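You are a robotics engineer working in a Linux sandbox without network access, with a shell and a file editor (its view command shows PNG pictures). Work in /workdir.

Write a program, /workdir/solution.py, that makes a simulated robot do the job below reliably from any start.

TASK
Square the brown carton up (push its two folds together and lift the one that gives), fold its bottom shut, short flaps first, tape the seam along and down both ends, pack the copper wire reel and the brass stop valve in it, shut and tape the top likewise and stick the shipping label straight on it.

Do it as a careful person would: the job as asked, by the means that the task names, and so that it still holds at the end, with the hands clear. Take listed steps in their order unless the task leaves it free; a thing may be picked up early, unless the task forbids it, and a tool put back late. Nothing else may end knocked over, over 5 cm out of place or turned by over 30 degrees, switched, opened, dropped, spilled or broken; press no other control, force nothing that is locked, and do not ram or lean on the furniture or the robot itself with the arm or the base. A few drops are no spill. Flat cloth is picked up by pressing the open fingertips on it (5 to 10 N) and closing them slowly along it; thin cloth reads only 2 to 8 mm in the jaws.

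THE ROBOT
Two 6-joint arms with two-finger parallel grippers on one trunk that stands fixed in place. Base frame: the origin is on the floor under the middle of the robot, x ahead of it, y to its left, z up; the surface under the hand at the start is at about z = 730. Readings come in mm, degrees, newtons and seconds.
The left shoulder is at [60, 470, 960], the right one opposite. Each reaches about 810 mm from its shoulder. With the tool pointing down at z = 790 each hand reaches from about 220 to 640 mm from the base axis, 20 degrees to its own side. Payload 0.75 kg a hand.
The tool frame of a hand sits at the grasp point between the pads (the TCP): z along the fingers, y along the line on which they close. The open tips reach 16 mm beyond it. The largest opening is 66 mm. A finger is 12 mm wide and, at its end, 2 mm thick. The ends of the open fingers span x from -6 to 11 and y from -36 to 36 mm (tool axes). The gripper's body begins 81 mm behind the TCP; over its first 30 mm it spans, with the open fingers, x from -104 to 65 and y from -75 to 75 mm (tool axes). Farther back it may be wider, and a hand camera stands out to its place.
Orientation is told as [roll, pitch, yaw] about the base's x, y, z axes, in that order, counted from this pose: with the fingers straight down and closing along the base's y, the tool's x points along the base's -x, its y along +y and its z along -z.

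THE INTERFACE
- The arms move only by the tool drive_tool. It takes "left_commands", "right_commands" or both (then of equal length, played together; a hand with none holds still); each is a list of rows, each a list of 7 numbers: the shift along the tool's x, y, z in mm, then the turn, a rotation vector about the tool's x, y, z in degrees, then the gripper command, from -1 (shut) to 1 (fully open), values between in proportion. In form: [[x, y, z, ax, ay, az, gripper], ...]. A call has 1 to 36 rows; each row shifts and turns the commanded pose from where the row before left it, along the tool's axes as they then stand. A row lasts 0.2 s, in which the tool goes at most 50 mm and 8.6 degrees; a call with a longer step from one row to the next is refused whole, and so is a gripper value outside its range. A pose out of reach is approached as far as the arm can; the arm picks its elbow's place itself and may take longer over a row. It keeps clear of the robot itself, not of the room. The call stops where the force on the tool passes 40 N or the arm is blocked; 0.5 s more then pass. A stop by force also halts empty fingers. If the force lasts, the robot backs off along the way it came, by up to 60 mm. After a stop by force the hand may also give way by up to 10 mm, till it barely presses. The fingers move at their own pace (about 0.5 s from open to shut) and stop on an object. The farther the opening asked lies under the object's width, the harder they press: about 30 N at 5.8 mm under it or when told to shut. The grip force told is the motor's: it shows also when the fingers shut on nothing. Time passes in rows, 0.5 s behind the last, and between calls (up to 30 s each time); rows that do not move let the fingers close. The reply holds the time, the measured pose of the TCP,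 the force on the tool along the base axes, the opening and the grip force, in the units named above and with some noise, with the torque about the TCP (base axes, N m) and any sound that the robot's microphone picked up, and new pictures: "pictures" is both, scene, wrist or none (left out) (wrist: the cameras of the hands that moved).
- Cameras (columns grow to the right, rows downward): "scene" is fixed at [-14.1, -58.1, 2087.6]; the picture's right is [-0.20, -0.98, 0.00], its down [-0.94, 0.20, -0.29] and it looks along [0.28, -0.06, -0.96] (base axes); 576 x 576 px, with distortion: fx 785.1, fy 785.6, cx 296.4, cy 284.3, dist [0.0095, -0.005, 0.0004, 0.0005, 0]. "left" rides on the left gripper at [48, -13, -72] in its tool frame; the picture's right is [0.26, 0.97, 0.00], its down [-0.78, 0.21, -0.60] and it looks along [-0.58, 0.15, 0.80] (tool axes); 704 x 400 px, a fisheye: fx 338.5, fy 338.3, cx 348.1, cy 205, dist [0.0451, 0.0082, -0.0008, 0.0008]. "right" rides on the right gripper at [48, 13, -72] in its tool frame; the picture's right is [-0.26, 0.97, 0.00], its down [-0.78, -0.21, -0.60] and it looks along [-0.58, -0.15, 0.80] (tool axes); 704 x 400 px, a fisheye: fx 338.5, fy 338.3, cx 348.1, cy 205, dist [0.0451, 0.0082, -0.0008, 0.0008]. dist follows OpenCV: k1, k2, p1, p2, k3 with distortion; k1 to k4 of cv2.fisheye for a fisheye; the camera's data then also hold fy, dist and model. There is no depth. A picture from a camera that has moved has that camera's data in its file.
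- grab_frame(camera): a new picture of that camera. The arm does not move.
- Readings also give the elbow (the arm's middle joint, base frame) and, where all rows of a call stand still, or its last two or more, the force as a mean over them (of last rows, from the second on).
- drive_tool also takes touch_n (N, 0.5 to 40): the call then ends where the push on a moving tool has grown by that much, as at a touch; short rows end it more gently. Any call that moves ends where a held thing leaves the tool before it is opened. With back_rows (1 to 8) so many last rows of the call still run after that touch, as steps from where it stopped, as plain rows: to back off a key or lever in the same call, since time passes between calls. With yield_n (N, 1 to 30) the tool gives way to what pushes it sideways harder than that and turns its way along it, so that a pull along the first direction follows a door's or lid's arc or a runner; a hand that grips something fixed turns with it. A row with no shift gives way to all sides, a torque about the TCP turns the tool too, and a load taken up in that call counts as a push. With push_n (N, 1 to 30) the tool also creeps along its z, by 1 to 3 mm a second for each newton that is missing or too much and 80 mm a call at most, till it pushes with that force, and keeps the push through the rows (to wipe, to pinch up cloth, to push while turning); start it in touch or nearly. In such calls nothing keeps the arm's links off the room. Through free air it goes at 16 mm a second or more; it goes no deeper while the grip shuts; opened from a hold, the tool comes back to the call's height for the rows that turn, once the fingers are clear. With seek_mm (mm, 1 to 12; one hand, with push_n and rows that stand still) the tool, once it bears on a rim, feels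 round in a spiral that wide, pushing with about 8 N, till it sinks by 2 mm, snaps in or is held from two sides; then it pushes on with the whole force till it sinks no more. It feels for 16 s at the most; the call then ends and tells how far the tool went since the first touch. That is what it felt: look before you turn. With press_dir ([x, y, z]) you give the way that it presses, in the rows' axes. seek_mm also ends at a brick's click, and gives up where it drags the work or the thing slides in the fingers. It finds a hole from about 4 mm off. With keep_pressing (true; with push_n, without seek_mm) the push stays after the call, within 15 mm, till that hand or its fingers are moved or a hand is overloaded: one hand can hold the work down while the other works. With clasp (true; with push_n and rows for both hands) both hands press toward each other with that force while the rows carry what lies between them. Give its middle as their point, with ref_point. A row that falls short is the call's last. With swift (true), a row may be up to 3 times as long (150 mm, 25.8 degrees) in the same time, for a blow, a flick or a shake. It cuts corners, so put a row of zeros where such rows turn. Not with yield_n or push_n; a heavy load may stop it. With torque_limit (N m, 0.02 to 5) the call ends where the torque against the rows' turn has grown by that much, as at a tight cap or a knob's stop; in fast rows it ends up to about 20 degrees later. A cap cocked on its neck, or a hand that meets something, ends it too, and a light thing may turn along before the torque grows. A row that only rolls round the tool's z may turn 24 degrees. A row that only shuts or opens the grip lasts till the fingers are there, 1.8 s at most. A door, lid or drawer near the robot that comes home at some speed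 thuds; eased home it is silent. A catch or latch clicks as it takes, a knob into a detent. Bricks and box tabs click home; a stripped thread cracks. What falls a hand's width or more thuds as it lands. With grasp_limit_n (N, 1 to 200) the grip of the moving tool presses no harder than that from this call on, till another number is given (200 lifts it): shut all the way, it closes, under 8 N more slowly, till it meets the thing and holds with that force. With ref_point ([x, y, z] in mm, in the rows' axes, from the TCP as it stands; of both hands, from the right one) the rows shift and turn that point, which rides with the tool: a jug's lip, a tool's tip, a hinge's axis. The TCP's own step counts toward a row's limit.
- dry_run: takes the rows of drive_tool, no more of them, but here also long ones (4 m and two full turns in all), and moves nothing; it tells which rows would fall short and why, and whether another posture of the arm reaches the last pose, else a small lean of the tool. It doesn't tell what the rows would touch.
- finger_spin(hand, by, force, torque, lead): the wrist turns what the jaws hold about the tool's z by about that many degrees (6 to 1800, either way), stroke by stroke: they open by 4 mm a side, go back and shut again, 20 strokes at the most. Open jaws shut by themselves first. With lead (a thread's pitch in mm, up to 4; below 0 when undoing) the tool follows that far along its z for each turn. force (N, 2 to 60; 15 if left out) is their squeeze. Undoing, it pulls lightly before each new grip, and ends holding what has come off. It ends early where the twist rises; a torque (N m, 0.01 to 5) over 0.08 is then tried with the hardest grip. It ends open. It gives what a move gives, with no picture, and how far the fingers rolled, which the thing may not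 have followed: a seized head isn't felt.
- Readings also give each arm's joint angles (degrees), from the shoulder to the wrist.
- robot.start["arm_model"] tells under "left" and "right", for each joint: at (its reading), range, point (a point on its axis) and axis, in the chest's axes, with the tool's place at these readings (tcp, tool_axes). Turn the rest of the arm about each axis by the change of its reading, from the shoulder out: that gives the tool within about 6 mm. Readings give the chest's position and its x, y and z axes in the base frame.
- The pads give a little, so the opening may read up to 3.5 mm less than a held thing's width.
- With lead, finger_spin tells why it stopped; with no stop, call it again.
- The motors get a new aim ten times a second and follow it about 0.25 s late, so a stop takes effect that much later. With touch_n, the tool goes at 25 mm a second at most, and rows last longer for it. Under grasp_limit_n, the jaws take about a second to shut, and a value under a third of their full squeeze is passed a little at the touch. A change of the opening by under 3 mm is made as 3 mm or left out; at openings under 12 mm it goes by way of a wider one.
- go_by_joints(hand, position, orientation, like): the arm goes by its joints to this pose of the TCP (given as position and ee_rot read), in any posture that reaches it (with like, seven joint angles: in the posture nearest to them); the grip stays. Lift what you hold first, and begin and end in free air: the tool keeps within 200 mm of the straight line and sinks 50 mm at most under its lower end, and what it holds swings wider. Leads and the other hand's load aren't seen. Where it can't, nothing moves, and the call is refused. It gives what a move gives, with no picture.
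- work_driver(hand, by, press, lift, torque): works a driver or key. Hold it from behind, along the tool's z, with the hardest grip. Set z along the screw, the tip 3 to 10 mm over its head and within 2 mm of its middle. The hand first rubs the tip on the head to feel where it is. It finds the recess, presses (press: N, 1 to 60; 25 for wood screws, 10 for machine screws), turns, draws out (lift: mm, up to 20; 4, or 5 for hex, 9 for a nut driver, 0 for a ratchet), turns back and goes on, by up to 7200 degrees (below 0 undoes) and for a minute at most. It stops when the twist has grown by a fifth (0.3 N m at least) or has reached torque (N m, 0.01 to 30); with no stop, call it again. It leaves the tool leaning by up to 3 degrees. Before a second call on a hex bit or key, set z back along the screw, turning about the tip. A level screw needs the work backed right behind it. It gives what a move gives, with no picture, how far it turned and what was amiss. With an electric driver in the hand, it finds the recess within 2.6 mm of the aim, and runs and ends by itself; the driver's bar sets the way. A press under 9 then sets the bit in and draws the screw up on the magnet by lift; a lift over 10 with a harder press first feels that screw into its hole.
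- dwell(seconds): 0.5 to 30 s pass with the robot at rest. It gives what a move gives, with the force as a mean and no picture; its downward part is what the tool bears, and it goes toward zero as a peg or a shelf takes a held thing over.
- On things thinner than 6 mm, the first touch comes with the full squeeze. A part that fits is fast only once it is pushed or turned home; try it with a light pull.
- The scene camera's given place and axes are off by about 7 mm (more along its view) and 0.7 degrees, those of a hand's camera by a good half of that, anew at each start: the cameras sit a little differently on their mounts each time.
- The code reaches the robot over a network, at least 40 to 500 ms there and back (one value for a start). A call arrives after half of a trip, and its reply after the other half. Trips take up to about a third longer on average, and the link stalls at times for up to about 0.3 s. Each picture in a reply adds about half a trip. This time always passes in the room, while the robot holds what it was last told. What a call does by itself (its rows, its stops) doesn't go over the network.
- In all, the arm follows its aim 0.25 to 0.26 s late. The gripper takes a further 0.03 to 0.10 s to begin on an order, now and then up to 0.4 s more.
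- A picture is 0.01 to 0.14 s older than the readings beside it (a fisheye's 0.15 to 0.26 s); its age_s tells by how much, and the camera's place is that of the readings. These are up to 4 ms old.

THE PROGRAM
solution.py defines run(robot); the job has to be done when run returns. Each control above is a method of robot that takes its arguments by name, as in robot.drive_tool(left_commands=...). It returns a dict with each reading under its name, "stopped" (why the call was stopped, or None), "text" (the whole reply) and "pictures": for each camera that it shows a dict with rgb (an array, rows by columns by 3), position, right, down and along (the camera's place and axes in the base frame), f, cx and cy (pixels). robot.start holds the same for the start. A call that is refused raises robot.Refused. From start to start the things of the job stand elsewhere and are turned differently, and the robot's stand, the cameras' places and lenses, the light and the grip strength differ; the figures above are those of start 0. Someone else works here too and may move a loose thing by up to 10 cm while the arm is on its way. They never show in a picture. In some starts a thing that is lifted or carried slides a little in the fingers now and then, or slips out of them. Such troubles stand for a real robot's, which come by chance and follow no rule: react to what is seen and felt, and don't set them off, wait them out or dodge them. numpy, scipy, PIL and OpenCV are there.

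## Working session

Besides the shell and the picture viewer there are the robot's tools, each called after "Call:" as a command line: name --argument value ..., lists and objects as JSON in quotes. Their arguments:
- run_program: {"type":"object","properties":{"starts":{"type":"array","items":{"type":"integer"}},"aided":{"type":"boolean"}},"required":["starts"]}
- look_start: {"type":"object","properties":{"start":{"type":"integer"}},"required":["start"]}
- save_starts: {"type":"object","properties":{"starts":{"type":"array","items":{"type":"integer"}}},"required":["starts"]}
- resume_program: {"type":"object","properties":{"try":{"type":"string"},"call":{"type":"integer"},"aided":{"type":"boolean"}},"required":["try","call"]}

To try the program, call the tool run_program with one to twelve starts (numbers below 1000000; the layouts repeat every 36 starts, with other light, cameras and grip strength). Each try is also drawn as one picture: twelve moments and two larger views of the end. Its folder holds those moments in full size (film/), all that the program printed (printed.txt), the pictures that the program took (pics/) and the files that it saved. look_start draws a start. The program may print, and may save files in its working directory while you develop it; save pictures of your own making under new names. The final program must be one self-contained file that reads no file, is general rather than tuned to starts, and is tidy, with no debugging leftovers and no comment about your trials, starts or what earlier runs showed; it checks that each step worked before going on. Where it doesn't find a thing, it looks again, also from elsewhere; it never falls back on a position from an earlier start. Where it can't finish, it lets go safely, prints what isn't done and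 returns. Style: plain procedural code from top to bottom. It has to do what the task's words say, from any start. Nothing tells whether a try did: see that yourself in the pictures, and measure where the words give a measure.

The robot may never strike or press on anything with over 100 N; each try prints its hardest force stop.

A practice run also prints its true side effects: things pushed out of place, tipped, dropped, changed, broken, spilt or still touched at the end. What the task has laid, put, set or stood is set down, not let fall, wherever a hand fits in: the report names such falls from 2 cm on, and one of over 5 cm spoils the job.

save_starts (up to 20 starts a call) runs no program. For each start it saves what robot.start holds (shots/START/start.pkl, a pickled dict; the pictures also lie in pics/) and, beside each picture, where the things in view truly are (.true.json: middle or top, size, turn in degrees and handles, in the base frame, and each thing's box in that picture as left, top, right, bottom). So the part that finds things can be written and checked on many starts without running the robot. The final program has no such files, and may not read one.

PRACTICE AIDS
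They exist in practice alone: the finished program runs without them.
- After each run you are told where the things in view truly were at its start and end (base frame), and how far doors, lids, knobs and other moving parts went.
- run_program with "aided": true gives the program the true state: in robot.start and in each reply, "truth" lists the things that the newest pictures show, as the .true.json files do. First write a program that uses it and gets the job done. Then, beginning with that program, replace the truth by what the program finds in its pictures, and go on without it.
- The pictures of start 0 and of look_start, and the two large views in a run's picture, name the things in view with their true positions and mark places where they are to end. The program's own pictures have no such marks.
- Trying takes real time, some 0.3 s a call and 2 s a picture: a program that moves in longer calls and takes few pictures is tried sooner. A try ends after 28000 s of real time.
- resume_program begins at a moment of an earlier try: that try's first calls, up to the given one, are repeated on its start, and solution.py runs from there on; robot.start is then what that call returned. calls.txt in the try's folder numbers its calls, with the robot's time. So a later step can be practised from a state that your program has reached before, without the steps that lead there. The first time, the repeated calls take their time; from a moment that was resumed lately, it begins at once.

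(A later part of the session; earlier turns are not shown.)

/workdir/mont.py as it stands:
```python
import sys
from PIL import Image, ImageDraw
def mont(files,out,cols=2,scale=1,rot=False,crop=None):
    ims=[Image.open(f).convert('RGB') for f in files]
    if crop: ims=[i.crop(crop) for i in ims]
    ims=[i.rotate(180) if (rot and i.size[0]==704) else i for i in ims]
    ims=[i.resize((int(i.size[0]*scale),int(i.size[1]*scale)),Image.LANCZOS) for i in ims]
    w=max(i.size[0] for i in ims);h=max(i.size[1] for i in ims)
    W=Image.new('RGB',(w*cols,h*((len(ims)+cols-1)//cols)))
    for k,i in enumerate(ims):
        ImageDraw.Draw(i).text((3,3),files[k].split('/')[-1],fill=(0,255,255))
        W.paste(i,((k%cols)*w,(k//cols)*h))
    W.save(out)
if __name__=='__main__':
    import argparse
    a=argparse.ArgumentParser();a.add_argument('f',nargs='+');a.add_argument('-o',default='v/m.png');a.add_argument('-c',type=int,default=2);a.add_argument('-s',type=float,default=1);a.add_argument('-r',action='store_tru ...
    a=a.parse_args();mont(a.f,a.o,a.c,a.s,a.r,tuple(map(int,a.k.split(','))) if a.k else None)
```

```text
truly, at the start (base frame, mm): brown carton middle [352.0, -12.0, 732.0], turned -73.0 degrees; copper wire reel middle [316.0, 343.0, 749.0], turned -80.0 degrees; brown carton inside top [310.0, -25.0, 808.0], turned -73.0 degrees; brass stop valve middle [311.0, 241.0, 750.0], turned -148.0 degrees; shipping label middle [479.0, 286.0, 805.0], turned -121.0 degrees; brown carton front bottom flap middle [267.0, -38.0, 732.0], turned to 0.0 degrees (shut 90.0, open 0.0); brown carton left bottom flap middle [261.0, -3.0, 738.0], turned to 0.0 degrees (shut 90.0, open 0.0); brown carton left wall middle [342.0, 22.0, 738.0], turned to 2.0 degrees (shut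 90.0, open 0.0); brown carton back bottom flap middle [310.0, -181.0, 741.0], turned to 0.0 degrees (shut 90.0, open 0.0); brown carton back wall middle [396.0, -156.0, 741.0], turned to 178.0 degrees (shut 90.0, open 0.0); brown carton left top flap middle [424.0, 46.0, 738.0], turned to 0.0 degrees (shut 90.0, open 0.0); brown carton front top flap middle [437.0, 13.0, 732.0], turned to 0.0 degrees (shut 90.0, open 0.0); brown carton back top flap middle [481.0, -130.0, 741.0], turned to 0.0 degrees (shut 90.0, open 0.0); label feeder middle [501.0, 272.0, 767.0], turned -121.0 degrees; terminal block middle [357.0, 433.0, 748.0], turned -90.0 degrees; red tape gun middle [437.0, -321.0, 759.0], turned -3.0 degrees
truly, at the end (base frame, mm): copper wire reel middle [316.0, 343.0, 749.0], turned -80.0 degrees; brown carton inside top [310.0, -25.0, 808.0], turned -73.0 degrees; brass stop valve middle [311.0, 241.0, 750.0], turned -148.0 degrees; shipping label middle [479.0, 286.0, 805.0], turned -121.0 degrees; brown carton back top flap middle [481.0, -130.0, 741.0], turned to 0.0 degrees (shut 90.0, open 0.0); brown carton left top flap middle [424.0, 46.0, 738.0], turned to 0.0 degrees (shut 90.0, open 0.0); brown carton back wall middle [396.0, -156.0, 741.0], turned to 178.0 degrees (shut 90.0, open 0.0); brown carton front top flap middle [437.0, 13.0, 732.0], turned to 0.0 degrees (shut 90.0, open 0.0); brown carton left wall middle [342.0, 22.0, 738.0], turned to 2.0 degrees (shut 90.0, open 0.0); brown carton back bottom flap middle [310.0, -181.0, 741.0], turned to 0.0 degrees (shut 90.0, open 0.0); label feeder middle [501.0, 272.0, 767.0], turned -121.0 degrees; brown carton front bottom flap middle [267.0, -38.0, 732.0], turned to 0.0 degrees (shut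 90.0, open 0.0); brown carton left bottom flap middle [261.0, -3.0, 738.0], turned to 0.0 degrees (shut 90.0, open 0.0); red tape gun middle [437.0, -321.0, 759.0], turned -3.0 degrees; carton leaflet middle [787.0, -24.0, 863.0], turned -102.0 degrees; terminal cover middle [481.0, 436.0, 751.0], turned -90.0 degrees
truly, parts that move: brown carton front bottom flap turns from 90 (shut) to 0 (open) degrees: 0 at the start, 0 to 0 on the way, 0 at the end; brown carton left bottom flap turns from 90 (shut) to 0 (open) degrees: 0 at the start, 0 to 0 on the way, 0 at the end; brown carton left wall turns from 90 (shut) to 0 (open) degrees: 2 at the start, 2 to 2 on the way, 2 at the end; brown carton back bottom flap turns from 90 (shut) to 0 (open) degrees: 0 at the start, 0 to 0 on the way, 0 at the end; brown carton back wall turns from 90 (shut) to 0 (open) degrees: 178 at the start, 178 to 178 on the way, 178 at the end; brown carton left top flap turns from 90 (shut) to 0 (open) degrees: 0 at the start, 0 to 0 on the way, 0 at the end; brown carton front top flap turns from 90 (shut) to 0 (open) degrees: 0 at the start, 0 to 0 on the way, 0 at the end; brown carton back top flap turns from 90 (shut) to 0 (open) degrees: 0 at the start, 0 to 0 on the way, 0 at the end

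start 16: the program ran to its end; ended at 41 s after 40 calls; force stops 0; side effects: none; picture: runs/053_start16/film.png
truly, at the start (base frame, mm): brown carton middle [456.0, -146.0, 732.0], turned -78.0 degrees; copper wire reel middle [377.0, 70.0, 749.0], turned 142.0 degrees; brown carton inside top [412.0, -155.0, 808.0], turned -78.0 degrees; brass stop valve middle [282.0, 25.0, 750.0], turned 178.0 degrees; shipping label middle [510.0, 87.0, 805.0], turned -62.0 degrees; brown carton back bottom flap middle [400.0, -311.0, 741.0], turned to 0.0 degrees (shut 90.0, open 0.0); brown carton back wall middle [487.0, -293.0, 741.0], turned to 178.0 degrees (shut 90.0, open 0.0); brown carton back top flap middle [573.0, -275.0, 741.0], turned to 0.0 degrees (shut 90.0, open 0.0); label feeder middle [533.0, 99.0, 767.0], turned -62.0 degrees; red tape gun middle [448.0, -501.0, 759.0], turned 12.0 degrees; brown carton front bottom flap middle [369.0, -165.0, 732.0], turned to 0.0 degrees (shut 90.0, open 0.0); brown carton left bottom flap middle [365.0, -129.0, 738.0], turned to 0.0 degrees (shut 90.0, open 0.0); terminal block middle [357.0, 283.0, 748.0], turned -90.0 degrees; brown carton left wall middle [449.0, -112.0, 738.0], turned to 2.0 degrees (shut 90.0, open 0.0); brown carton front top flap middle [543.0, -128.0, 732.0], turned to 0.0 degrees (shut 90.0, open 0.0); brown carton left top flap middle [532.0, -94.0, 738.0], turned to 0.0 degrees (shut 90.0, open 0.0)
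truly, at the end (base frame, mm): brown carton middle [456.0, -146.0, 732.0], turned -78.0 degrees; copper wire reel middle [377.0, 70.0, 749.0], turned 142.0 degrees; brown carton inside top [412.0, -155.0, 808.0], turned -78.0 degrees; brass stop valve middle [282.0, 25.0, 750.0], turned 178.0 degrees; shipping label middle [510.0, 87.0, 805.0], turned -62.0 degrees; label feeder middle [533.0, 99.0, 767.0], turned -62.0 degrees; brown carton left wall middle [449.0, -112.0, 738.0], turned to 2.0 degrees (shut 90.0, open 0.0); brown carton left top flap middle [532.0, -94.0, 738.0], turned to 0.0 degrees (shut 90.0, open 0.0); brown carton left bottom flap middle [365.0, -129.0, 738.0], turned to 0.0 degrees (shut 90.0, open 0.0); brown carton front top flap middle [543.0, -128.0, 732.0], turned to 0.0 degrees (shut 90.0, open 0.0); brown carton front bottom flap middle [369.0, -165.0, 732.0], turned to 0.0 degrees (shut 90.0, open 0.0); terminal cover middle [481.0, 286.0, 751.0], turned -90.0 degrees; speed knob middle [543.0, 270.0, 748.0], turned -90.0 degrees; terminal block middle [357.0, 283.0, 748.0], turned -90.0 degrees; brown carton back wall middle [487.0, -293.0, 741.0], turned to 178.0 degrees (shut 90.0, open 0.0); brown carton back top flap middle [573.0, -275.0, 741.0], turned to 0.0 degrees (shut 90.0, open 0.0)
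truly, parts that move: brown carton back bottom flap turns from 90 (shut) to 0 (open) degrees: 0 at the start, 0 to 0 on the way, 0 at the end; brown carton back wall turns from 90 (shut) to 0 (open) degrees: 178 at the start, 178 to 178 on the way, 178 at the end; brown carton back top flap turns from 90 (shut) to 0 (open) degrees: 0 at the start, 0 to 0 on the way, 0 at the end; brown carton front bottom flap turns from 90 (shut) to 0 (open) degrees: 0 at the start, 0 to 0 on the way, 0 at the end; brown carton left bottom flap turns from 90 (shut) to 0 (open) degrees: 0 at the start, 0 to 0 on the way, 0 at the end; brown carton left wall turns from 90 (shut) to 0 (open) degrees: 2 at the start, 2 to 2 on the way, 2 at the end; brown carton front top flap turns from 90 (shut) to 0 (open) degrees: 0 at the start, 0 to 0 on the way, 0 at the end; brown carton left top flap turns from 90 (shut) to 0 (open) degrees: 0 at the start, 0 to 0 on the way, 0 at the end

start 21: the program ran to its end; ended at 47 s after 40 calls; force stops 0; side effects: none; picture: runs/053_start21/film.png
truly, at the start (base frame, mm): copper wire reel middle [377.0, 134.0, 749.0], turned -106.0 degrees; brown carton inside top [448.0, -128.0, 808.0], turned -99.0 degrees; brass stop valve middle [312.0, -28.0, 750.0], turned -116.0 degrees; shipping label middle [481.0, 70.0, 805.0], turned -77.0 degrees; label feeder middle [506.0, 76.0, 767.0], turned -77.0 degrees; terminal block middle [357.0, 233.0, 748.0], turned -90.0 degrees; brown carton back bottom flap middle [381.0, -270.0, 741.0], turned to 0.0 degrees (shut 90.0, open 0.0); brown carton back wall middle [469.0, -283.0, 741.0], turned to 178.0 degrees (shut 90.0, open 0.0); terminal cover middle [481.0, 236.0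, 751.0], turned -90.0 degrees; shaft cap middle [419.0, 275.0, 746.0], turned -90.0 degrees; brown carton left bottom flap middle [413.0, -88.0, 738.0], turned to 0.0 degrees (shut 90.0, open 0.0); brown carton back top flap middle [556.0, -297.0, 741.0], turned to 0.0 degrees (shut 90.0, open 0.0); brown carton front bottom flap middle [404.0, -122.0, 732.0], turned to 0.0 degrees (shut 90.0, open 0.0); speed knob middle [543.0, 220.0, 748.0], turned -90.0 degrees; thumb nut middle [357.0, 330.0, 747.0], turned 90.0 degrees; motor parts board middle [450.0, 302.0, 735.0], turned -90.0 degrees
truly, at the end (base frame, mm): copper wire reel middle [377.0, 134.0, 749.0], turned -106.0 degrees; brown carton inside top [448.0, -128.0, 808.0], turned -99.0 degrees; brass stop valve middle [312.0, -28.0, 750.0], turned -116.0 degrees; shipping label middle [481.0, 70.0, 805.0], turned -77.0 degrees; label feeder middle [506.0, 76.0, 767.0], turned -77.0 degrees; brown carton left bottom flap middle [413.0, -88.0, 738.0], turned to 0.0 degrees (shut 90.0, open 0.0); brown carton left wall middle [497.0, -101.0, 738.0], turned to 2.0 degrees (shut 90.0, open 0.0); brown carton front bottom flap middle [404.0, -122.0, 732.0], turned to 0.0 degrees (shut 90.0, open 0.0); terminal cover middle [481.0, 236.0, 751.0], turned -90.0 degrees; brown carton left top flap middle [581.0, -114.0, 738.0], turned to 0.0 degrees (shut 90.0, open 0.0); speed knob middle [543.0, 220.0, 748.0], turned -90.0 degrees; terminal block middle [357.0, 233.0, 748.0], turned -90.0 degrees; brown carton front top flap middle [579.0, -149.0, 732.0], turned to 0.0 degrees (shut 90.0, open 0.0); shaft cap middle [419.0, 275.0, 746.0], turned -90.0 degrees; capacitor middle [543.0, 275.0, 766.0], turned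 -90.0 degrees; brown carton back bottom flap middle [381.0, -270.0, 741.0], turned to 0.0 degrees (shut 90.0, open 0.0)
truly, parts that move: brown carton back bottom flap turns from 90 (shut) to 0 (open) degrees: 0 at the start, 0 to 0 on the way, 0 at the end; brown carton back wall turns from 90 (shut) to 0 (open) degrees: 178 at the start, 178 to 178 on the way, 178 at the end; brown carton left bottom flap turns from 90 (shut) to 0 (open) degrees: 0 at the start, 0 to 0 on the way, 0 at the end; brown carton back top flap turns from 90 (shut) to 0 (open) degrees: 0 at the start, 0 to 0 on the way, 0 at the end; brown carton front bottom flap turns from 90 (shut) to 0 (open) degrees: 0 at the start, 0 to 0 on the way, 0 at the end; brown carton left wall turns from 90 (shut) to 0 (open) degrees: 2 at the start, 2 to 2 on the way, 2 at the end; brown carton front top flap turns from 90 (shut) to 0 (open) degrees: 0 at the start, 0 to 0 on the way, 0 at the end; brown carton left top flap turns from 90 (shut) to 0 (open) degrees: 0 at the start, 0 to 0 on the way, 0 at the end

start 23: the program ran to its end; ended at 51 s after 40 calls; force stops 0; side effects: none; picture: runs/053_start23/film.png
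truly, at the start (base frame, mm): brown carton middle [340.0, -155.0, 732.0], turned -75.0 degrees; copper wire reel middle [310.0, 20.0, 749.0], turned -138.0 degrees; brown carton inside top [296.0, -166.0, 808.0], turned -75.0 degrees; brass stop valve middle [511.0, 145.0, 750.0], turned 7.0 degrees; shipping label middle [474.0, 40.0, 805.0], turned -96.0 degrees; brown carton back wall middle [378.0, -300.0, 741.0], turned to 178.0 degrees (shut 90.0, open 0.0); brown carton back bottom flap middle [292.0, -322.0, 741.0], turned to 0.0 degrees (shut 90.0, open 0.0); brown carton back top flap middle [464.0, -277.0, 741.0], turned to 0.0 degrees (shut 90.0, open 0.0); brown carton left wall middle [331.0, -121.0, 738.0], turned to 2.0 degrees (shut 90.0, open 0.0); brown carton front bottom flap middle [254.0, -178.0, 732.0], turned to 0.0 degrees (shut 90.0, open 0.0); brown carton front top flap middle [426.0, -132.0, 732.0], turned to 0.0 degrees (shut 90.0, open 0.0); brown carton left bottom flap middle [249.0, -143.0, 738.0], turned to 0.0 degrees (shut 90.0, open 0.0); brown carton left top flap middle [413.0, -99.0, 738.0], turned to 0.0 degrees (shut 90.0, open 0.0); red tape gun middle [410.0, -508.0, 759.0], turned 4.0 degrees; terminal block middle [357.0, 233.0, 748.0], turned -90.0 degrees; label feeder middle [500.0, 37.0, 767.0], turned -96.0 degrees
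truly, at the end (base frame, mm): brown carton middle [340.0, -155.0, 732.0], turned -75.0 degrees; copper wire reel middle [310.0, 20.0, 749.0], turned -138.0 degrees; brown carton inside top [296.0, -166.0, 808.0], turned -75.0 degrees; brass stop valve middle [511.0, 145.0, 750.0], turned 7.0 degrees; shipping label middle [474.0, 40.0, 805.0], turned -96.0 degrees; label feeder middle [500.0, 37.0, 767.0], turned -96.0 degrees; brown carton left top flap middle [413.0, -99.0, 738.0], turned to 0.0 degrees (shut 90.0, open 0.0); brown carton front top flap middle [426.0, -132.0, 732.0], turned to 0.0 degrees (shut 90.0, open 0.0); brown carton left wall middle [331.0, -121.0, 738.0], turned to 2.0 degrees (shut 90.0, open 0.0); terminal cover middle [481.0, 236.0, 751.0], turned -90.0 degrees; speed knob middle [543.0, 220.0, 748.0], turned -90.0 degrees; terminal block middle [357.0, 233.0, 748.0], turned -90.0 degrees; capacitor middle [543.0, 275.0, 766.0], turned -90.0 degrees; shaft cap middle [419.0, 275.0, 746.0], turned -90.0 degrees; brown carton back top flap middle [464.0, -277.0, 741.0], turned to 0.0 degrees (shut 90.0, open 0.0); brown carton left bottom flap middle [249.0, -143.0, 738.0], turned to 0.0 degrees (shut 90.0, open 0.0)
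truly, parts that move: brown carton back wall turns from 90 (shut) to 0 (open) degrees: 178 at the start, 178 to 178 on the way, 178 at the end; brown carton back bottom flap turns from 90 (shut) to 0 (open) degrees: 0 at the start, 0 to 0 on the way, 0 at the end; brown carton back top flap turns from 90 (shut) to 0 (open) degrees: 0 at the start, 0 to 0 on the way, 0 at the end; brown carton left wall turns from 90 (shut) to 0 (open) degrees: 2 at the start, 2 to 2 on the way, 2 at the end; brown carton front bottom flap turns from 90 (shut) to 0 (open) degrees: 0 at the start, 0 to 0 on the way, 0 at the end; brown carton front top flap turns from 90 (shut) to 0 (open) degrees: 0 at the start, 0 to 0 on the way, 0 at the end; brown carton left bottom flap turns from 90 (shut) to 0 (open) degrees: 0 at the start, 0 to 0 on the way, 0 at the end; brown carton left top flap turns from 90 (shut) to 0 (open) degrees: 0 at the start, 0 to 0 on the way, 0 at the end

start 24: the program ran to its end; ended at 42 s after 40 calls; force stops 0; side effects: none; picture: runs/053_start24/film.png
truly, at the start (base frame, mm): brown carton middle [335.0, -224.0, 732.0], turned -94.0 degrees; copper wire reel middle [287.0, 64.0, 749.0], turned -85.0 degrees; brown carton inside top [290.0, -221.0, 808.0], turned -94.0 degrees; brass stop valve middle [366.0, 101.0, 750.0], turned 122.0 degrees; shipping label middle [489.0, 98.0, 805.0], turned -120.0 degrees; label feeder middle [511.0, 85.0, 767.0], turned -120.0 degrees; brown carton front top flap middle [424.0, -230.0, 732.0], turned to 0.0 degrees (shut 90.0, open 0.0); brown carton left top flap middle [422.0, -194.0, 738.0], turned to 0.0 degrees (shut 90.0, open 0.0); brown carton left wall middle [337.0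, -189.0, 738.0], turned to 2.0 degrees (shut 90.0, open 0.0); brown carton back wall middle [325.0, -373.0, 741.0], turned to 178.0 degrees (shut 90.0, open 0.0); brown carton back top flap middle [413.0, -379.0, 741.0], turned to 0.0 degrees (shut 90.0, open 0.0); terminal block middle [307.0, 233.0, 748.0], turned -90.0 degrees; terminal cover middle [431.0, 236.0, 751.0], turned -90.0 degrees; brown carton left bottom flap middle [253.0, -183.0, 738.0], turned to 0.0 degrees (shut 90.0, open 0.0); brown carton front bottom flap middle [246.0, -218.0, 732.0], turned to 0.0 degrees (shut 90.0, open 0.0); brown carton back bottom flap middle [236.0, -367.0, 741.0], turned to 0.0 degrees (shut 90.0, open 0.0)
truly, at the end (base frame, mm): brown carton middle [335.0, -224.0, 732.0], turned -94.0 degrees; copper wire reel middle [287.0, 64.0, 749.0], turned -85.0 degrees; brown carton inside top [290.0, -221.0, 808.0], turned -94.0 degrees; brass stop valve middle [366.0, 101.0, 750.0], turned 122.0 degrees; shipping label middle [489.0, 98.0, 805.0], turned -120.0 degrees; label feeder middle [511.0, 85.0, 767.0], turned -120.0 degrees; brown carton left top flap middle [422.0, -194.0, 738.0], turned to 0.0 degrees (shut 90.0, open 0.0); terminal cover middle [431.0, 236.0, 751.0], turned -90.0 degrees; speed knob middle [493.0, 220.0, 748.0], turned -90.0 degrees; brown carton left wall middle [337.0, -189.0, 738.0], turned to 2.0 degrees (shut 90.0, open 0.0); capacitor middle [493.0, 275.0, 766.0], turned -90.0 degrees; brown carton front top flap middle [424.0, -230.0, 732.0], turned to 0.0 degrees (shut 90.0, open 0.0); terminal block middle [307.0, 233.0, 748.0], turned -90.0 degrees; shaft cap middle [369.0, 275.0, 746.0], turned -90.0 degrees; brown carton left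 bottom flap middle [253.0, -183.0, 738.0], turned to 0.0 degrees (shut 90.0, open 0.0); carton leaflet middle [739.0, -117.0, 863.0], turned -89.0 degrees
truly, parts that move: brown carton front top flap turns from 90 (shut) to 0 (open) degrees: 0 at the start, 0 to 0 on the way, 0 at the end; brown carton left top flap turns from 90 (shut) to 0 (open) degrees: 0 at the start, 0 to 0 on the way, 0 at the end; brown carton left wall turns from 90 (shut) to 0 (open) degrees: 2 at the start, 2 to 2 on the way, 2 at the end; brown carton back wall turns from 90 (shut) to 0 (open) degrees: 178 at the start, 178 to 178 on the way, 178 at the end; brown carton back top flap turns from 90 (shut) to 0 (open) degrees: 0 at the start, 0 to 0 on the way, 0 at the end; brown carton left bottom flap turns from 90 (shut) to 0 (open) degrees: 0 at the start, 0 to 0 on the way, 0 at the end; brown carton front bottom flap turns from 90 (shut) to 0 (open) degrees: 0 at the start, 0 to 0 on the way, 0 at the end; brown carton back bottom flap turns from 90 (shut) to 0 (open) degrees: 0 at the start, 0 to 0 on the way, 0 at the end

start 25: the program ran to its end; ended at 47 s after 40 calls; force stops 0; side effects: none; picture: runs/053_start25/film.png
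truly, at the start (base frame, mm): brown carton middle [499.0, -182.0, 732.0], turned -120.0 degrees; copper wire reel middle [310.0, -6.0, 749.0], turned 102.0 degrees; brown carton inside top [460.0, -160.0, 808.0], turned -120.0 degrees; brass stop valve middle [398.0, 142.0, 750.0], turned -132.0 degrees; shipping label middle [564.0, 75.0, 805.0], turned -89.0 degrees; terminal block middle [357.0, 233.0, 748.0], turned -90.0 degrees; terminal cover middle [481.0, 236.0, 751.0], turned -90.0 degrees; shaft cap middle [419.0, 275.0, 746.0], turned -90.0 degrees; speed knob middle [543.0, 220.0, 748.0], turned -90.0 degrees; label feeder middle [590.0, 75.0, 767.0], turned -89.0 degrees; capacitor middle [543.0, 275.0, 766.0], turned -90.0 degrees; motor parts board middle [450.0, 302.0, 735.0], turned -90.0 degrees; thumb nut middle [419.0, 330.0, 747.0], turned 90.0 degrees; thumb nut middle [357.0, 330.0, 747.0], turned 90.0 degrees; brown carton back bottom flap middle [348.0, -269.0, 741.0], turned to 0.0 degrees (shut 90.0, open 0.0); thumb nut middle [481.0, 330.0, 747.0], turned 90.0 degrees
truly, at the end (base frame, mm): brown carton middle [499.0, -182.0, 732.0], turned -120.0 degrees; copper wire reel middle [310.0, -6.0, 749.0], turned 102.0 degrees; brown carton inside top [460.0, -160.0, 808.0], turned -120.0 degrees; brass stop valve middle [398.0, 142.0, 750.0], turned -132.0 degrees; shipping label middle [564.0, 75.0, 805.0], turned -89.0 degrees; brown carton left bottom flap middle [442.0, -110.0, 738.0], turned to 0.0 degrees (shut 90.0, open 0.0); label feeder middle [590.0, 75.0, 767.0], turned -89.0 degrees; brown carton front bottom flap middle [422.0, -138.0, 732.0], turned to 0.0 degrees (shut 90.0, open 0.0); brown carton left wall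 middle [516.0, -152.0, 738.0], turned to 2.0 degrees (shut 90.0, open 0.0); terminal cover middle [481.0, 236.0, 751.0], turned -90.0 degrees; speed knob middle [543.0, 220.0, 748.0], turned -90.0 degrees; terminal block middle [357.0, 233.0, 748.0], turned -90.0 degrees; shaft cap middle [419.0, 275.0, 746.0], turned -90.0 degrees; capacitor middle [543.0, 275.0, 766.0], turned -90.0 degrees; brown carton left top flap middle [590.0, -194.0, 738.0], turned to 0.0 degrees (shut 90.0, open 0.0); brown carton front top flap middle [576.0, -226.0, 732.0], turned to 0.0 degrees (shut 90.0, open 0.0)
truly, parts that move: brown carton back bottom flap turns from 90 (shut) to 0 (open) degrees: 0 at the start, 0 to 0 on the way, 0 at the end; brown carton back wall turns from 90 (shut) to 0 (open) degrees: 178 at the start, 178 to 178 on the way, 178 at the end; brown carton front bottom flap turns from 90 (shut) to 0 (open) degrees: 0 at the start, 0 to 0 on the way, 0 at the end; brown carton left bottom flap turns from 90 (shut) to 0 (open) degrees: 0 at the start, 0 to 0 on the way, 0 at the end; brown carton left wall turns from 90 (shut) to 0 (open) degrees: 2 at the start, 2 to 2 on the way, 2 at the end; brown carton left top flap turns from 90 (shut) to 0 (open) degrees: 0 at the start, 0 to 0 on the way, 0 at the end; brown carton front top flap turns from 90 (shut) to 0 (open) degrees: 0 at the start, 0 to 0 on the way, 0 at the end; brown carton back top flap turns from 90 (shut) to 0 (open) degrees: 0 at the start, 0 to 0 on the way, 0 at the end

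start 32: the program ran to its end; ended at 43 s after 40 calls; force stops 0; side effects: none; picture: runs/053_start32/film.png
truly, at the start (base frame, mm): brown carton middle [401.0, -149.0, 732.0], turned -77.0 degrees; copper wire reel middle [470.0, 30.0, 749.0], turned 105.0 degrees; brown carton inside top [357.0, -159.0, 808.0], turned -77.0 degrees; brass stop valve middle [344.0, 86.0, 750.0], turned -151.0 degrees; shipping label middle [501.0, 148.0, 805.0], turned -79.0 degrees; brown carton left wall middle [393.0, -115.0, 738.0], turned to 2.0 degrees (shut 90.0, open 0.0); brown carton left bottom flap middle [310.0, -134.0, 738.0], turned to 0.0 degrees (shut 90.0, open 0.0); brown carton front bottom flap middle [314.0, -169.0, 732.0], turned to 0.0 degrees (shut 90.0, open 0.0); brown carton back wall middle [434.0, -296.0, 741.0], turned to 178.0 degrees (shut 90.0, open 0.0); brown carton back bottom flap middle [347.0, -315.0, 741.0], turned to 0.0 degrees (shut 90.0, open 0.0); brown carton left top flap middle [476.0, -97.0, 738.0], turned to 0.0 degrees (shut 90.0, open 0.0); brown carton front top flap middle [488.0, -130.0, 732.0], turned to 0.0 degrees (shut 90.0, open 0.0); brown carton back top flap middle [520.0, -276.0, 741.0], turned to 0.0 degrees (shut 90.0, open 0.0); label feeder middle [527.0, 153.0, 767.0], turned -79.0 degrees; terminal block middle [407.0, 283.0, 748.0], turned -90.0 degrees; red tape gun middle [509.0, -512.0, 759.0], turned -2.0 degrees
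truly, at the end (base frame, mm): brown carton middle [401.0, -149.0, 732.0], turned -77.0 degrees; copper wire reel middle [470.0, 30.0, 749.0], turned 105.0 degrees; brown carton inside top [357.0, -159.0, 808.0], turned -77.0 degrees; brass stop valve middle [344.0, 86.0, 750.0], turned -151.0 degrees; shipping label middle [501.0, 148.0, 805.0], turned -79.0 degrees; label feeder middle [527.0, 153.0, 767.0], turned -79.0 degrees; brown carton left top flap middle [476.0, -97.0, 738.0], turned to 0.0 degrees (shut 90.0, open 0.0); brown carton left wall middle [393.0, -115.0, 738.0], turned to 2.0 degrees (shut 90.0, open 0.0); brown carton front top flap middle [488.0, -130.0, 732.0], turned to 0.0 degrees (shut 90.0, open 0.0); brown carton left bottom flap middle [310.0, -134.0, 738.0], turned to 0.0 degrees (shut 90.0, open 0.0); brown carton front bottom flap middle [314.0, -169.0, 732.0], turned to 0.0 degrees (shut 90.0, open 0.0); terminal block middle [407.0, 283.0, 748.0], turned -90.0 degrees; terminal cover middle [531.0, 286.0, 751.0], turned -90.0 degrees; brown carton back top flap middle [520.0, -276.0, 741.0], turned to 0.0 degrees (shut 90.0, open 0.0); brown carton back wall middle [434.0, -296.0, 741.0], turned to 178.0 degrees (shut 90.0, open 0.0); speed knob middle [593.0, 270.0, 748.0], turned -90.0 degrees
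truly, parts that move: brown carton left wall turns from 90 (shut) to 0 (open) degrees: 2 at the start, 2 to 2 on the way, 2 at the end; brown carton left bottom flap turns from 90 (shut) to 0 (open) degrees: 0 at the start, 0 to 0 on the way, 0 at the end; brown carton front bottom flap turns from 90 (shut) to 0 (open) degrees: 0 at the start, 0 to 0 on the way, 0 at the end; brown carton back wall turns from 90 (shut) to 0 (open) degrees: 178 at the start, 178 to 178 on the way, 178 at the end; brown carton back bottom flap turns from 90 (shut) to 0 (open) degrees: 0 at the start, 0 to 0 on the way, 0 at the end; brown carton left top flap turns from 90 (shut) to 0 (open) degrees: 0 at the start, 0 to 0 on the way, 0 at the end; brown carton front top flap turns from 90 (shut) to 0 (open) degrees: 0 at the start, 0 to 0 on the way, 0 at the end; brown carton back top flap turns from 90 (shut) to 0 (open) degrees: 0 at the start, 0 to 0 on the way, 0 at the end

start 34: the program ran to its end; ended at 48 s after 40 calls; force stops 0; side effects: none; picture: runs/053_start34/film.png
truly, at the start (base frame, mm): brown carton middle [393.0, -162.0, 732.0], turned -59.0 degrees; copper wire reel middle [307.0, 87.0, 749.0], turned 170.0 degrees; brown carton inside top [355.0, -185.0, 808.0], turned -59.0 degrees; brass stop valve middle [536.0, 9.0, 750.0], turned -6.0 degrees; shipping label middle [444.0, 139.0, 805.0], turned -106.0 degrees; brown carton left bottom flap middle [302.0, -176.0, 738.0], turned to 0.0 degrees (shut 90.0, open 0.0); brown carton left wall middle [374.0, -132.0, 738.0], turned to 2.0 degrees (shut 90.0, open 0.0); brown carton front bottom flap middle [317.0, -208.0, 732.0], turned to 0.0 degrees (shut 90.0, open 0.0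); brown carton left top flap middle [447.0, -88.0, 738.0], turned to 0.0 degrees (shut 90.0, open 0.0); brown carton front top flap middle [469.0, -116.0, 732.0], turned to 0.0 degrees (shut 90.0, open 0.0); label feeder middle [469.0, 132.0, 767.0], turned -106.0 degrees; brown carton back bottom flap middle [395.0, -336.0, 741.0], turned to 0.0 degrees (shut 90.0, open 0.0); brown carton back wall middle [471.0, -290.0, 741.0], turned to 178.0 degrees (shut 90.0, open 0.0); terminal block middle [357.0, 283.0, 748.0], turned -90.0 degrees; brown carton back top flap middle [546.0, -244.0, 741.0], turned to 0.0 degrees (shut 90.0, open 0.0); terminal cover middle [481.0, 286.0, 751.0], turned -90.0 degrees
truly, at the end (base frame, mm): brown carton middle [393.0, -162.0, 732.0], turned -59.0 degrees; copper wire reel middle [307.0, 87.0, 749.0], turned 170.0 degrees; brown carton inside top [355.0, -185.0, 808.0], turned -59.0 degrees; brass stop valve middle [536.0, 9.0, 750.0], turned -6.0 degrees; shipping label middle [444.0, 139.0, 805.0], turned -106.0 degrees; label feeder middle [469.0, 132.0, 767.0], turned -106.0 degrees; brown carton left top flap middle [447.0, -88.0, 738.0], turned to 0.0 degrees (shut 90.0, open 0.0); brown carton front top flap middle [469.0, -116.0, 732.0], turned to 0.0 degrees (shut 90.0, open 0.0); brown carton left wall middle [374.0, -132.0, 738.0], turned to 2.0 degrees (shut 90.0, open 0.0); brown carton left bottom flap middle [302.0, -176.0, 738.0], turned to 0.0 degrees (shut 90.0, open 0.0); brown carton front bottom flap middle [317.0, -208.0, 732.0], turned to 0.0 degrees (shut 90.0, open 0.0); terminal cover middle [481.0, 286.0, 751.0], turned -90.0 degrees; brown carton back top flap middle [546.0, -244.0, 741.0],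 turned to 0.0 degrees (shut 90.0, open 0.0); speed knob middle [543.0, 270.0, 748.0], turned -90.0 degrees; terminal block middle [357.0, 283.0, 748.0], turned -90.0 degrees; brown carton back wall middle [471.0, -290.0, 741.0], turned to 178.0 degrees (shut 90.0, open 0.0)
truly, parts that move: brown carton left bottom flap turns from 90 (shut) to 0 (open) degrees: 0 at the start, 0 to 0 on the way, 0 at the end; brown carton left wall turns from 90 (shut) to 0 (open) degrees: 2 at the start, 2 to 2 on the way, 2 at the end; brown carton front bottom flap turns from 90 (shut) to 0 (open) degrees: 0 at the start, 0 to 0 on the way, 0 at the end; brown carton left top flap turns from 90 (shut) to 0 (open) degrees: 0 at the start, 0 to 0 on the way, 0 at the end; brown carton front top flap turns from 90 (shut) to 0 (open) degrees: 0 at the start, 0 to 0 on the way, 0 at the end; brown carton back bottom flap turns from 90 (shut) to 0 (open) degrees: 0 at the start, 0 to 0 on the way, 0 at the end; brown carton back wall turns from 90 (shut) to 0 (open) degrees: 178 at the start, 178 to 178 on the way, 178 at the end; brown carton back top flap turns from 90 (shut) to 0 (open) degrees: 0 at the start, 0 to 0 on the way, 0 at the end

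start 26: the program ran to its end; ended at 41 s after 40 calls; force stops 0; side effects: none; picture: runs/053_start26/film.png
truly, at the start (base frame, mm): brown carton middle [377.0, 26.0, 732.0], turned -78.0 degrees; copper wire reel middle [484.0, 192.0, 749.0], turned 98.0 degrees; brown carton inside top [333.0, 17.0, 808.0], turned -78.0 degrees; brass stop valve middle [427.0, 304.0, 750.0], turned 8.0 degrees; shipping label middle [597.0, 192.0, 805.0], turned -91.0 degrees; terminal block middle [407.0, 383.0, 748.0], turned -90.0 degrees; brown carton back bottom flap middle [322.0, -139.0, 741.0], turned to 0.0 degrees (shut 90.0, open 0.0); brown carton back wall middle [409.0, -120.0, 741.0], turned to 178.0 degrees (shut 90.0, open 0.0); shaft cap middle [469.0, 425.0, 746.0], turned -90.0 degrees; brown carton front bottom flap middle [290.0, 7.0, 732.0], turned to 0.0 degrees (shut 90.0, open 0.0); thumb nut middle [407.0, 480.0, 747.0], turned 90.0 degrees; brown carton left bottom flap middle [286.0, 43.0, 738.0], turned to 0.0 degrees (shut 90.0, open 0.0); terminal cover middle [531.0, 386.0, 751.0], turned -90.0 degrees; brown carton left wall middle [369.0, 61.0, 738.0], turned to 2.0 degrees (shut 90.0, open 0.0); thumb nut middle [469.0, 480.0, 747.0], turned 90.0 degrees; brown carton back top flap middle [496.0, -101.0, 741.0], turned to 0.0 degrees (shut 90.0, open 0.0)
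truly, at the end (base frame, mm): copper wire reel middle [484.0, 192.0, 749.0], turned 98.0 degrees; brown carton inside top [333.0, 17.0, 808.0], turned -78.0 degrees; brass stop valve middle [427.0, 304.0, 750.0], turned 8.0 degrees; shipping label middle [597.0, 192.0, 805.0], turned -91.0 degrees; brown carton left top flap middle [452.0, 79.0, 738.0], turned to 0.0 degrees (shut 90.0, open 0.0); brown carton back wall middle [409.0, -120.0, 741.0], turned to 178.0 degrees (shut 90.0, open 0.0); brown carton back top flap middle [496.0, -101.0, 741.0], turned to 0.0 degrees (shut 90.0, open 0.0); brown carton front top flap middle [464.0, 46.0, 732.0], turned to 0.0 degrees (shut 90.0, open 0.0); brown carton left wall middle [369.0, 61.0, 738.0], turned to 2.0 degrees (shut 90.0, open 0.0); brown carton back bottom flap middle [322.0, -139.0, 741.0], turned to 0.0 degrees (shut 90.0, open 0.0); brown carton left bottom flap middle [286.0, 43.0, 738.0], turned to 0.0 degrees (shut 90.0, open 0.0); brown carton front bottom flap middle [290.0, 7.0, 732.0], turned to 0.0 degrees (shut 90.0, open 0.0); label feeder middle [623.0, 191.0, 767.0], turned -91.0 degrees; red tape gun middle [502.0, -374.0, 759.0], turned 4.0 degrees; terminal block middle [407.0, 383.0, 748.0], turned -90.0 degrees; terminal cover middle [531.0, 386.0, 751.0], turned -90.0 degrees
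truly, parts that move: brown carton back bottom flap turns from 90 (shut) to 0 (open) degrees: 0 at the start, 0 to 0 on the way, 0 at the end; brown carton back wall turns from 90 (shut) to 0 (open) degrees: 178 at the start, 178 to 178 on the way, 178 at the end; brown carton front bottom flap turns from 90 (shut) to 0 (open) degrees: 0 at the start, 0 to 0 on the way, 0 at the end; brown carton left bottom flap turns from 90 (shut) to 0 (open) degrees: 0 at the start, 0 to 0 on the way, 0 at the end; brown carton left wall turns from 90 (shut) to 0 (open) degrees: 2 at the start, 2 to 2 on the way, 2 at the end; brown carton back top flap turns from 90 (shut) to 0 (open) degrees: 0 at the start, 0 to 0 on the way, 0 at the end; brown carton left top flap turns from 90 (shut) to 0 (open) degrees: 0 at the start, 0 to 0 on the way, 0 at the end; brown carton front top flap turns from 90 (shut) to 0 (open) degrees: 0 at the start, 0 to 0 on the way, 0 at the end
```

```bash
cd /workdir; ls runs/053_start23/pics/*.png | wc -l; python3 mont.py $(ls runs/053_start23/pics/*left.png | tail -9) $(ls runs/053_start23/pics/*right.png | tail -9 | sed -n '2p;4p;6p') -c 3 -r -s 0.85 && echo ok
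```

```text
23
ok
```

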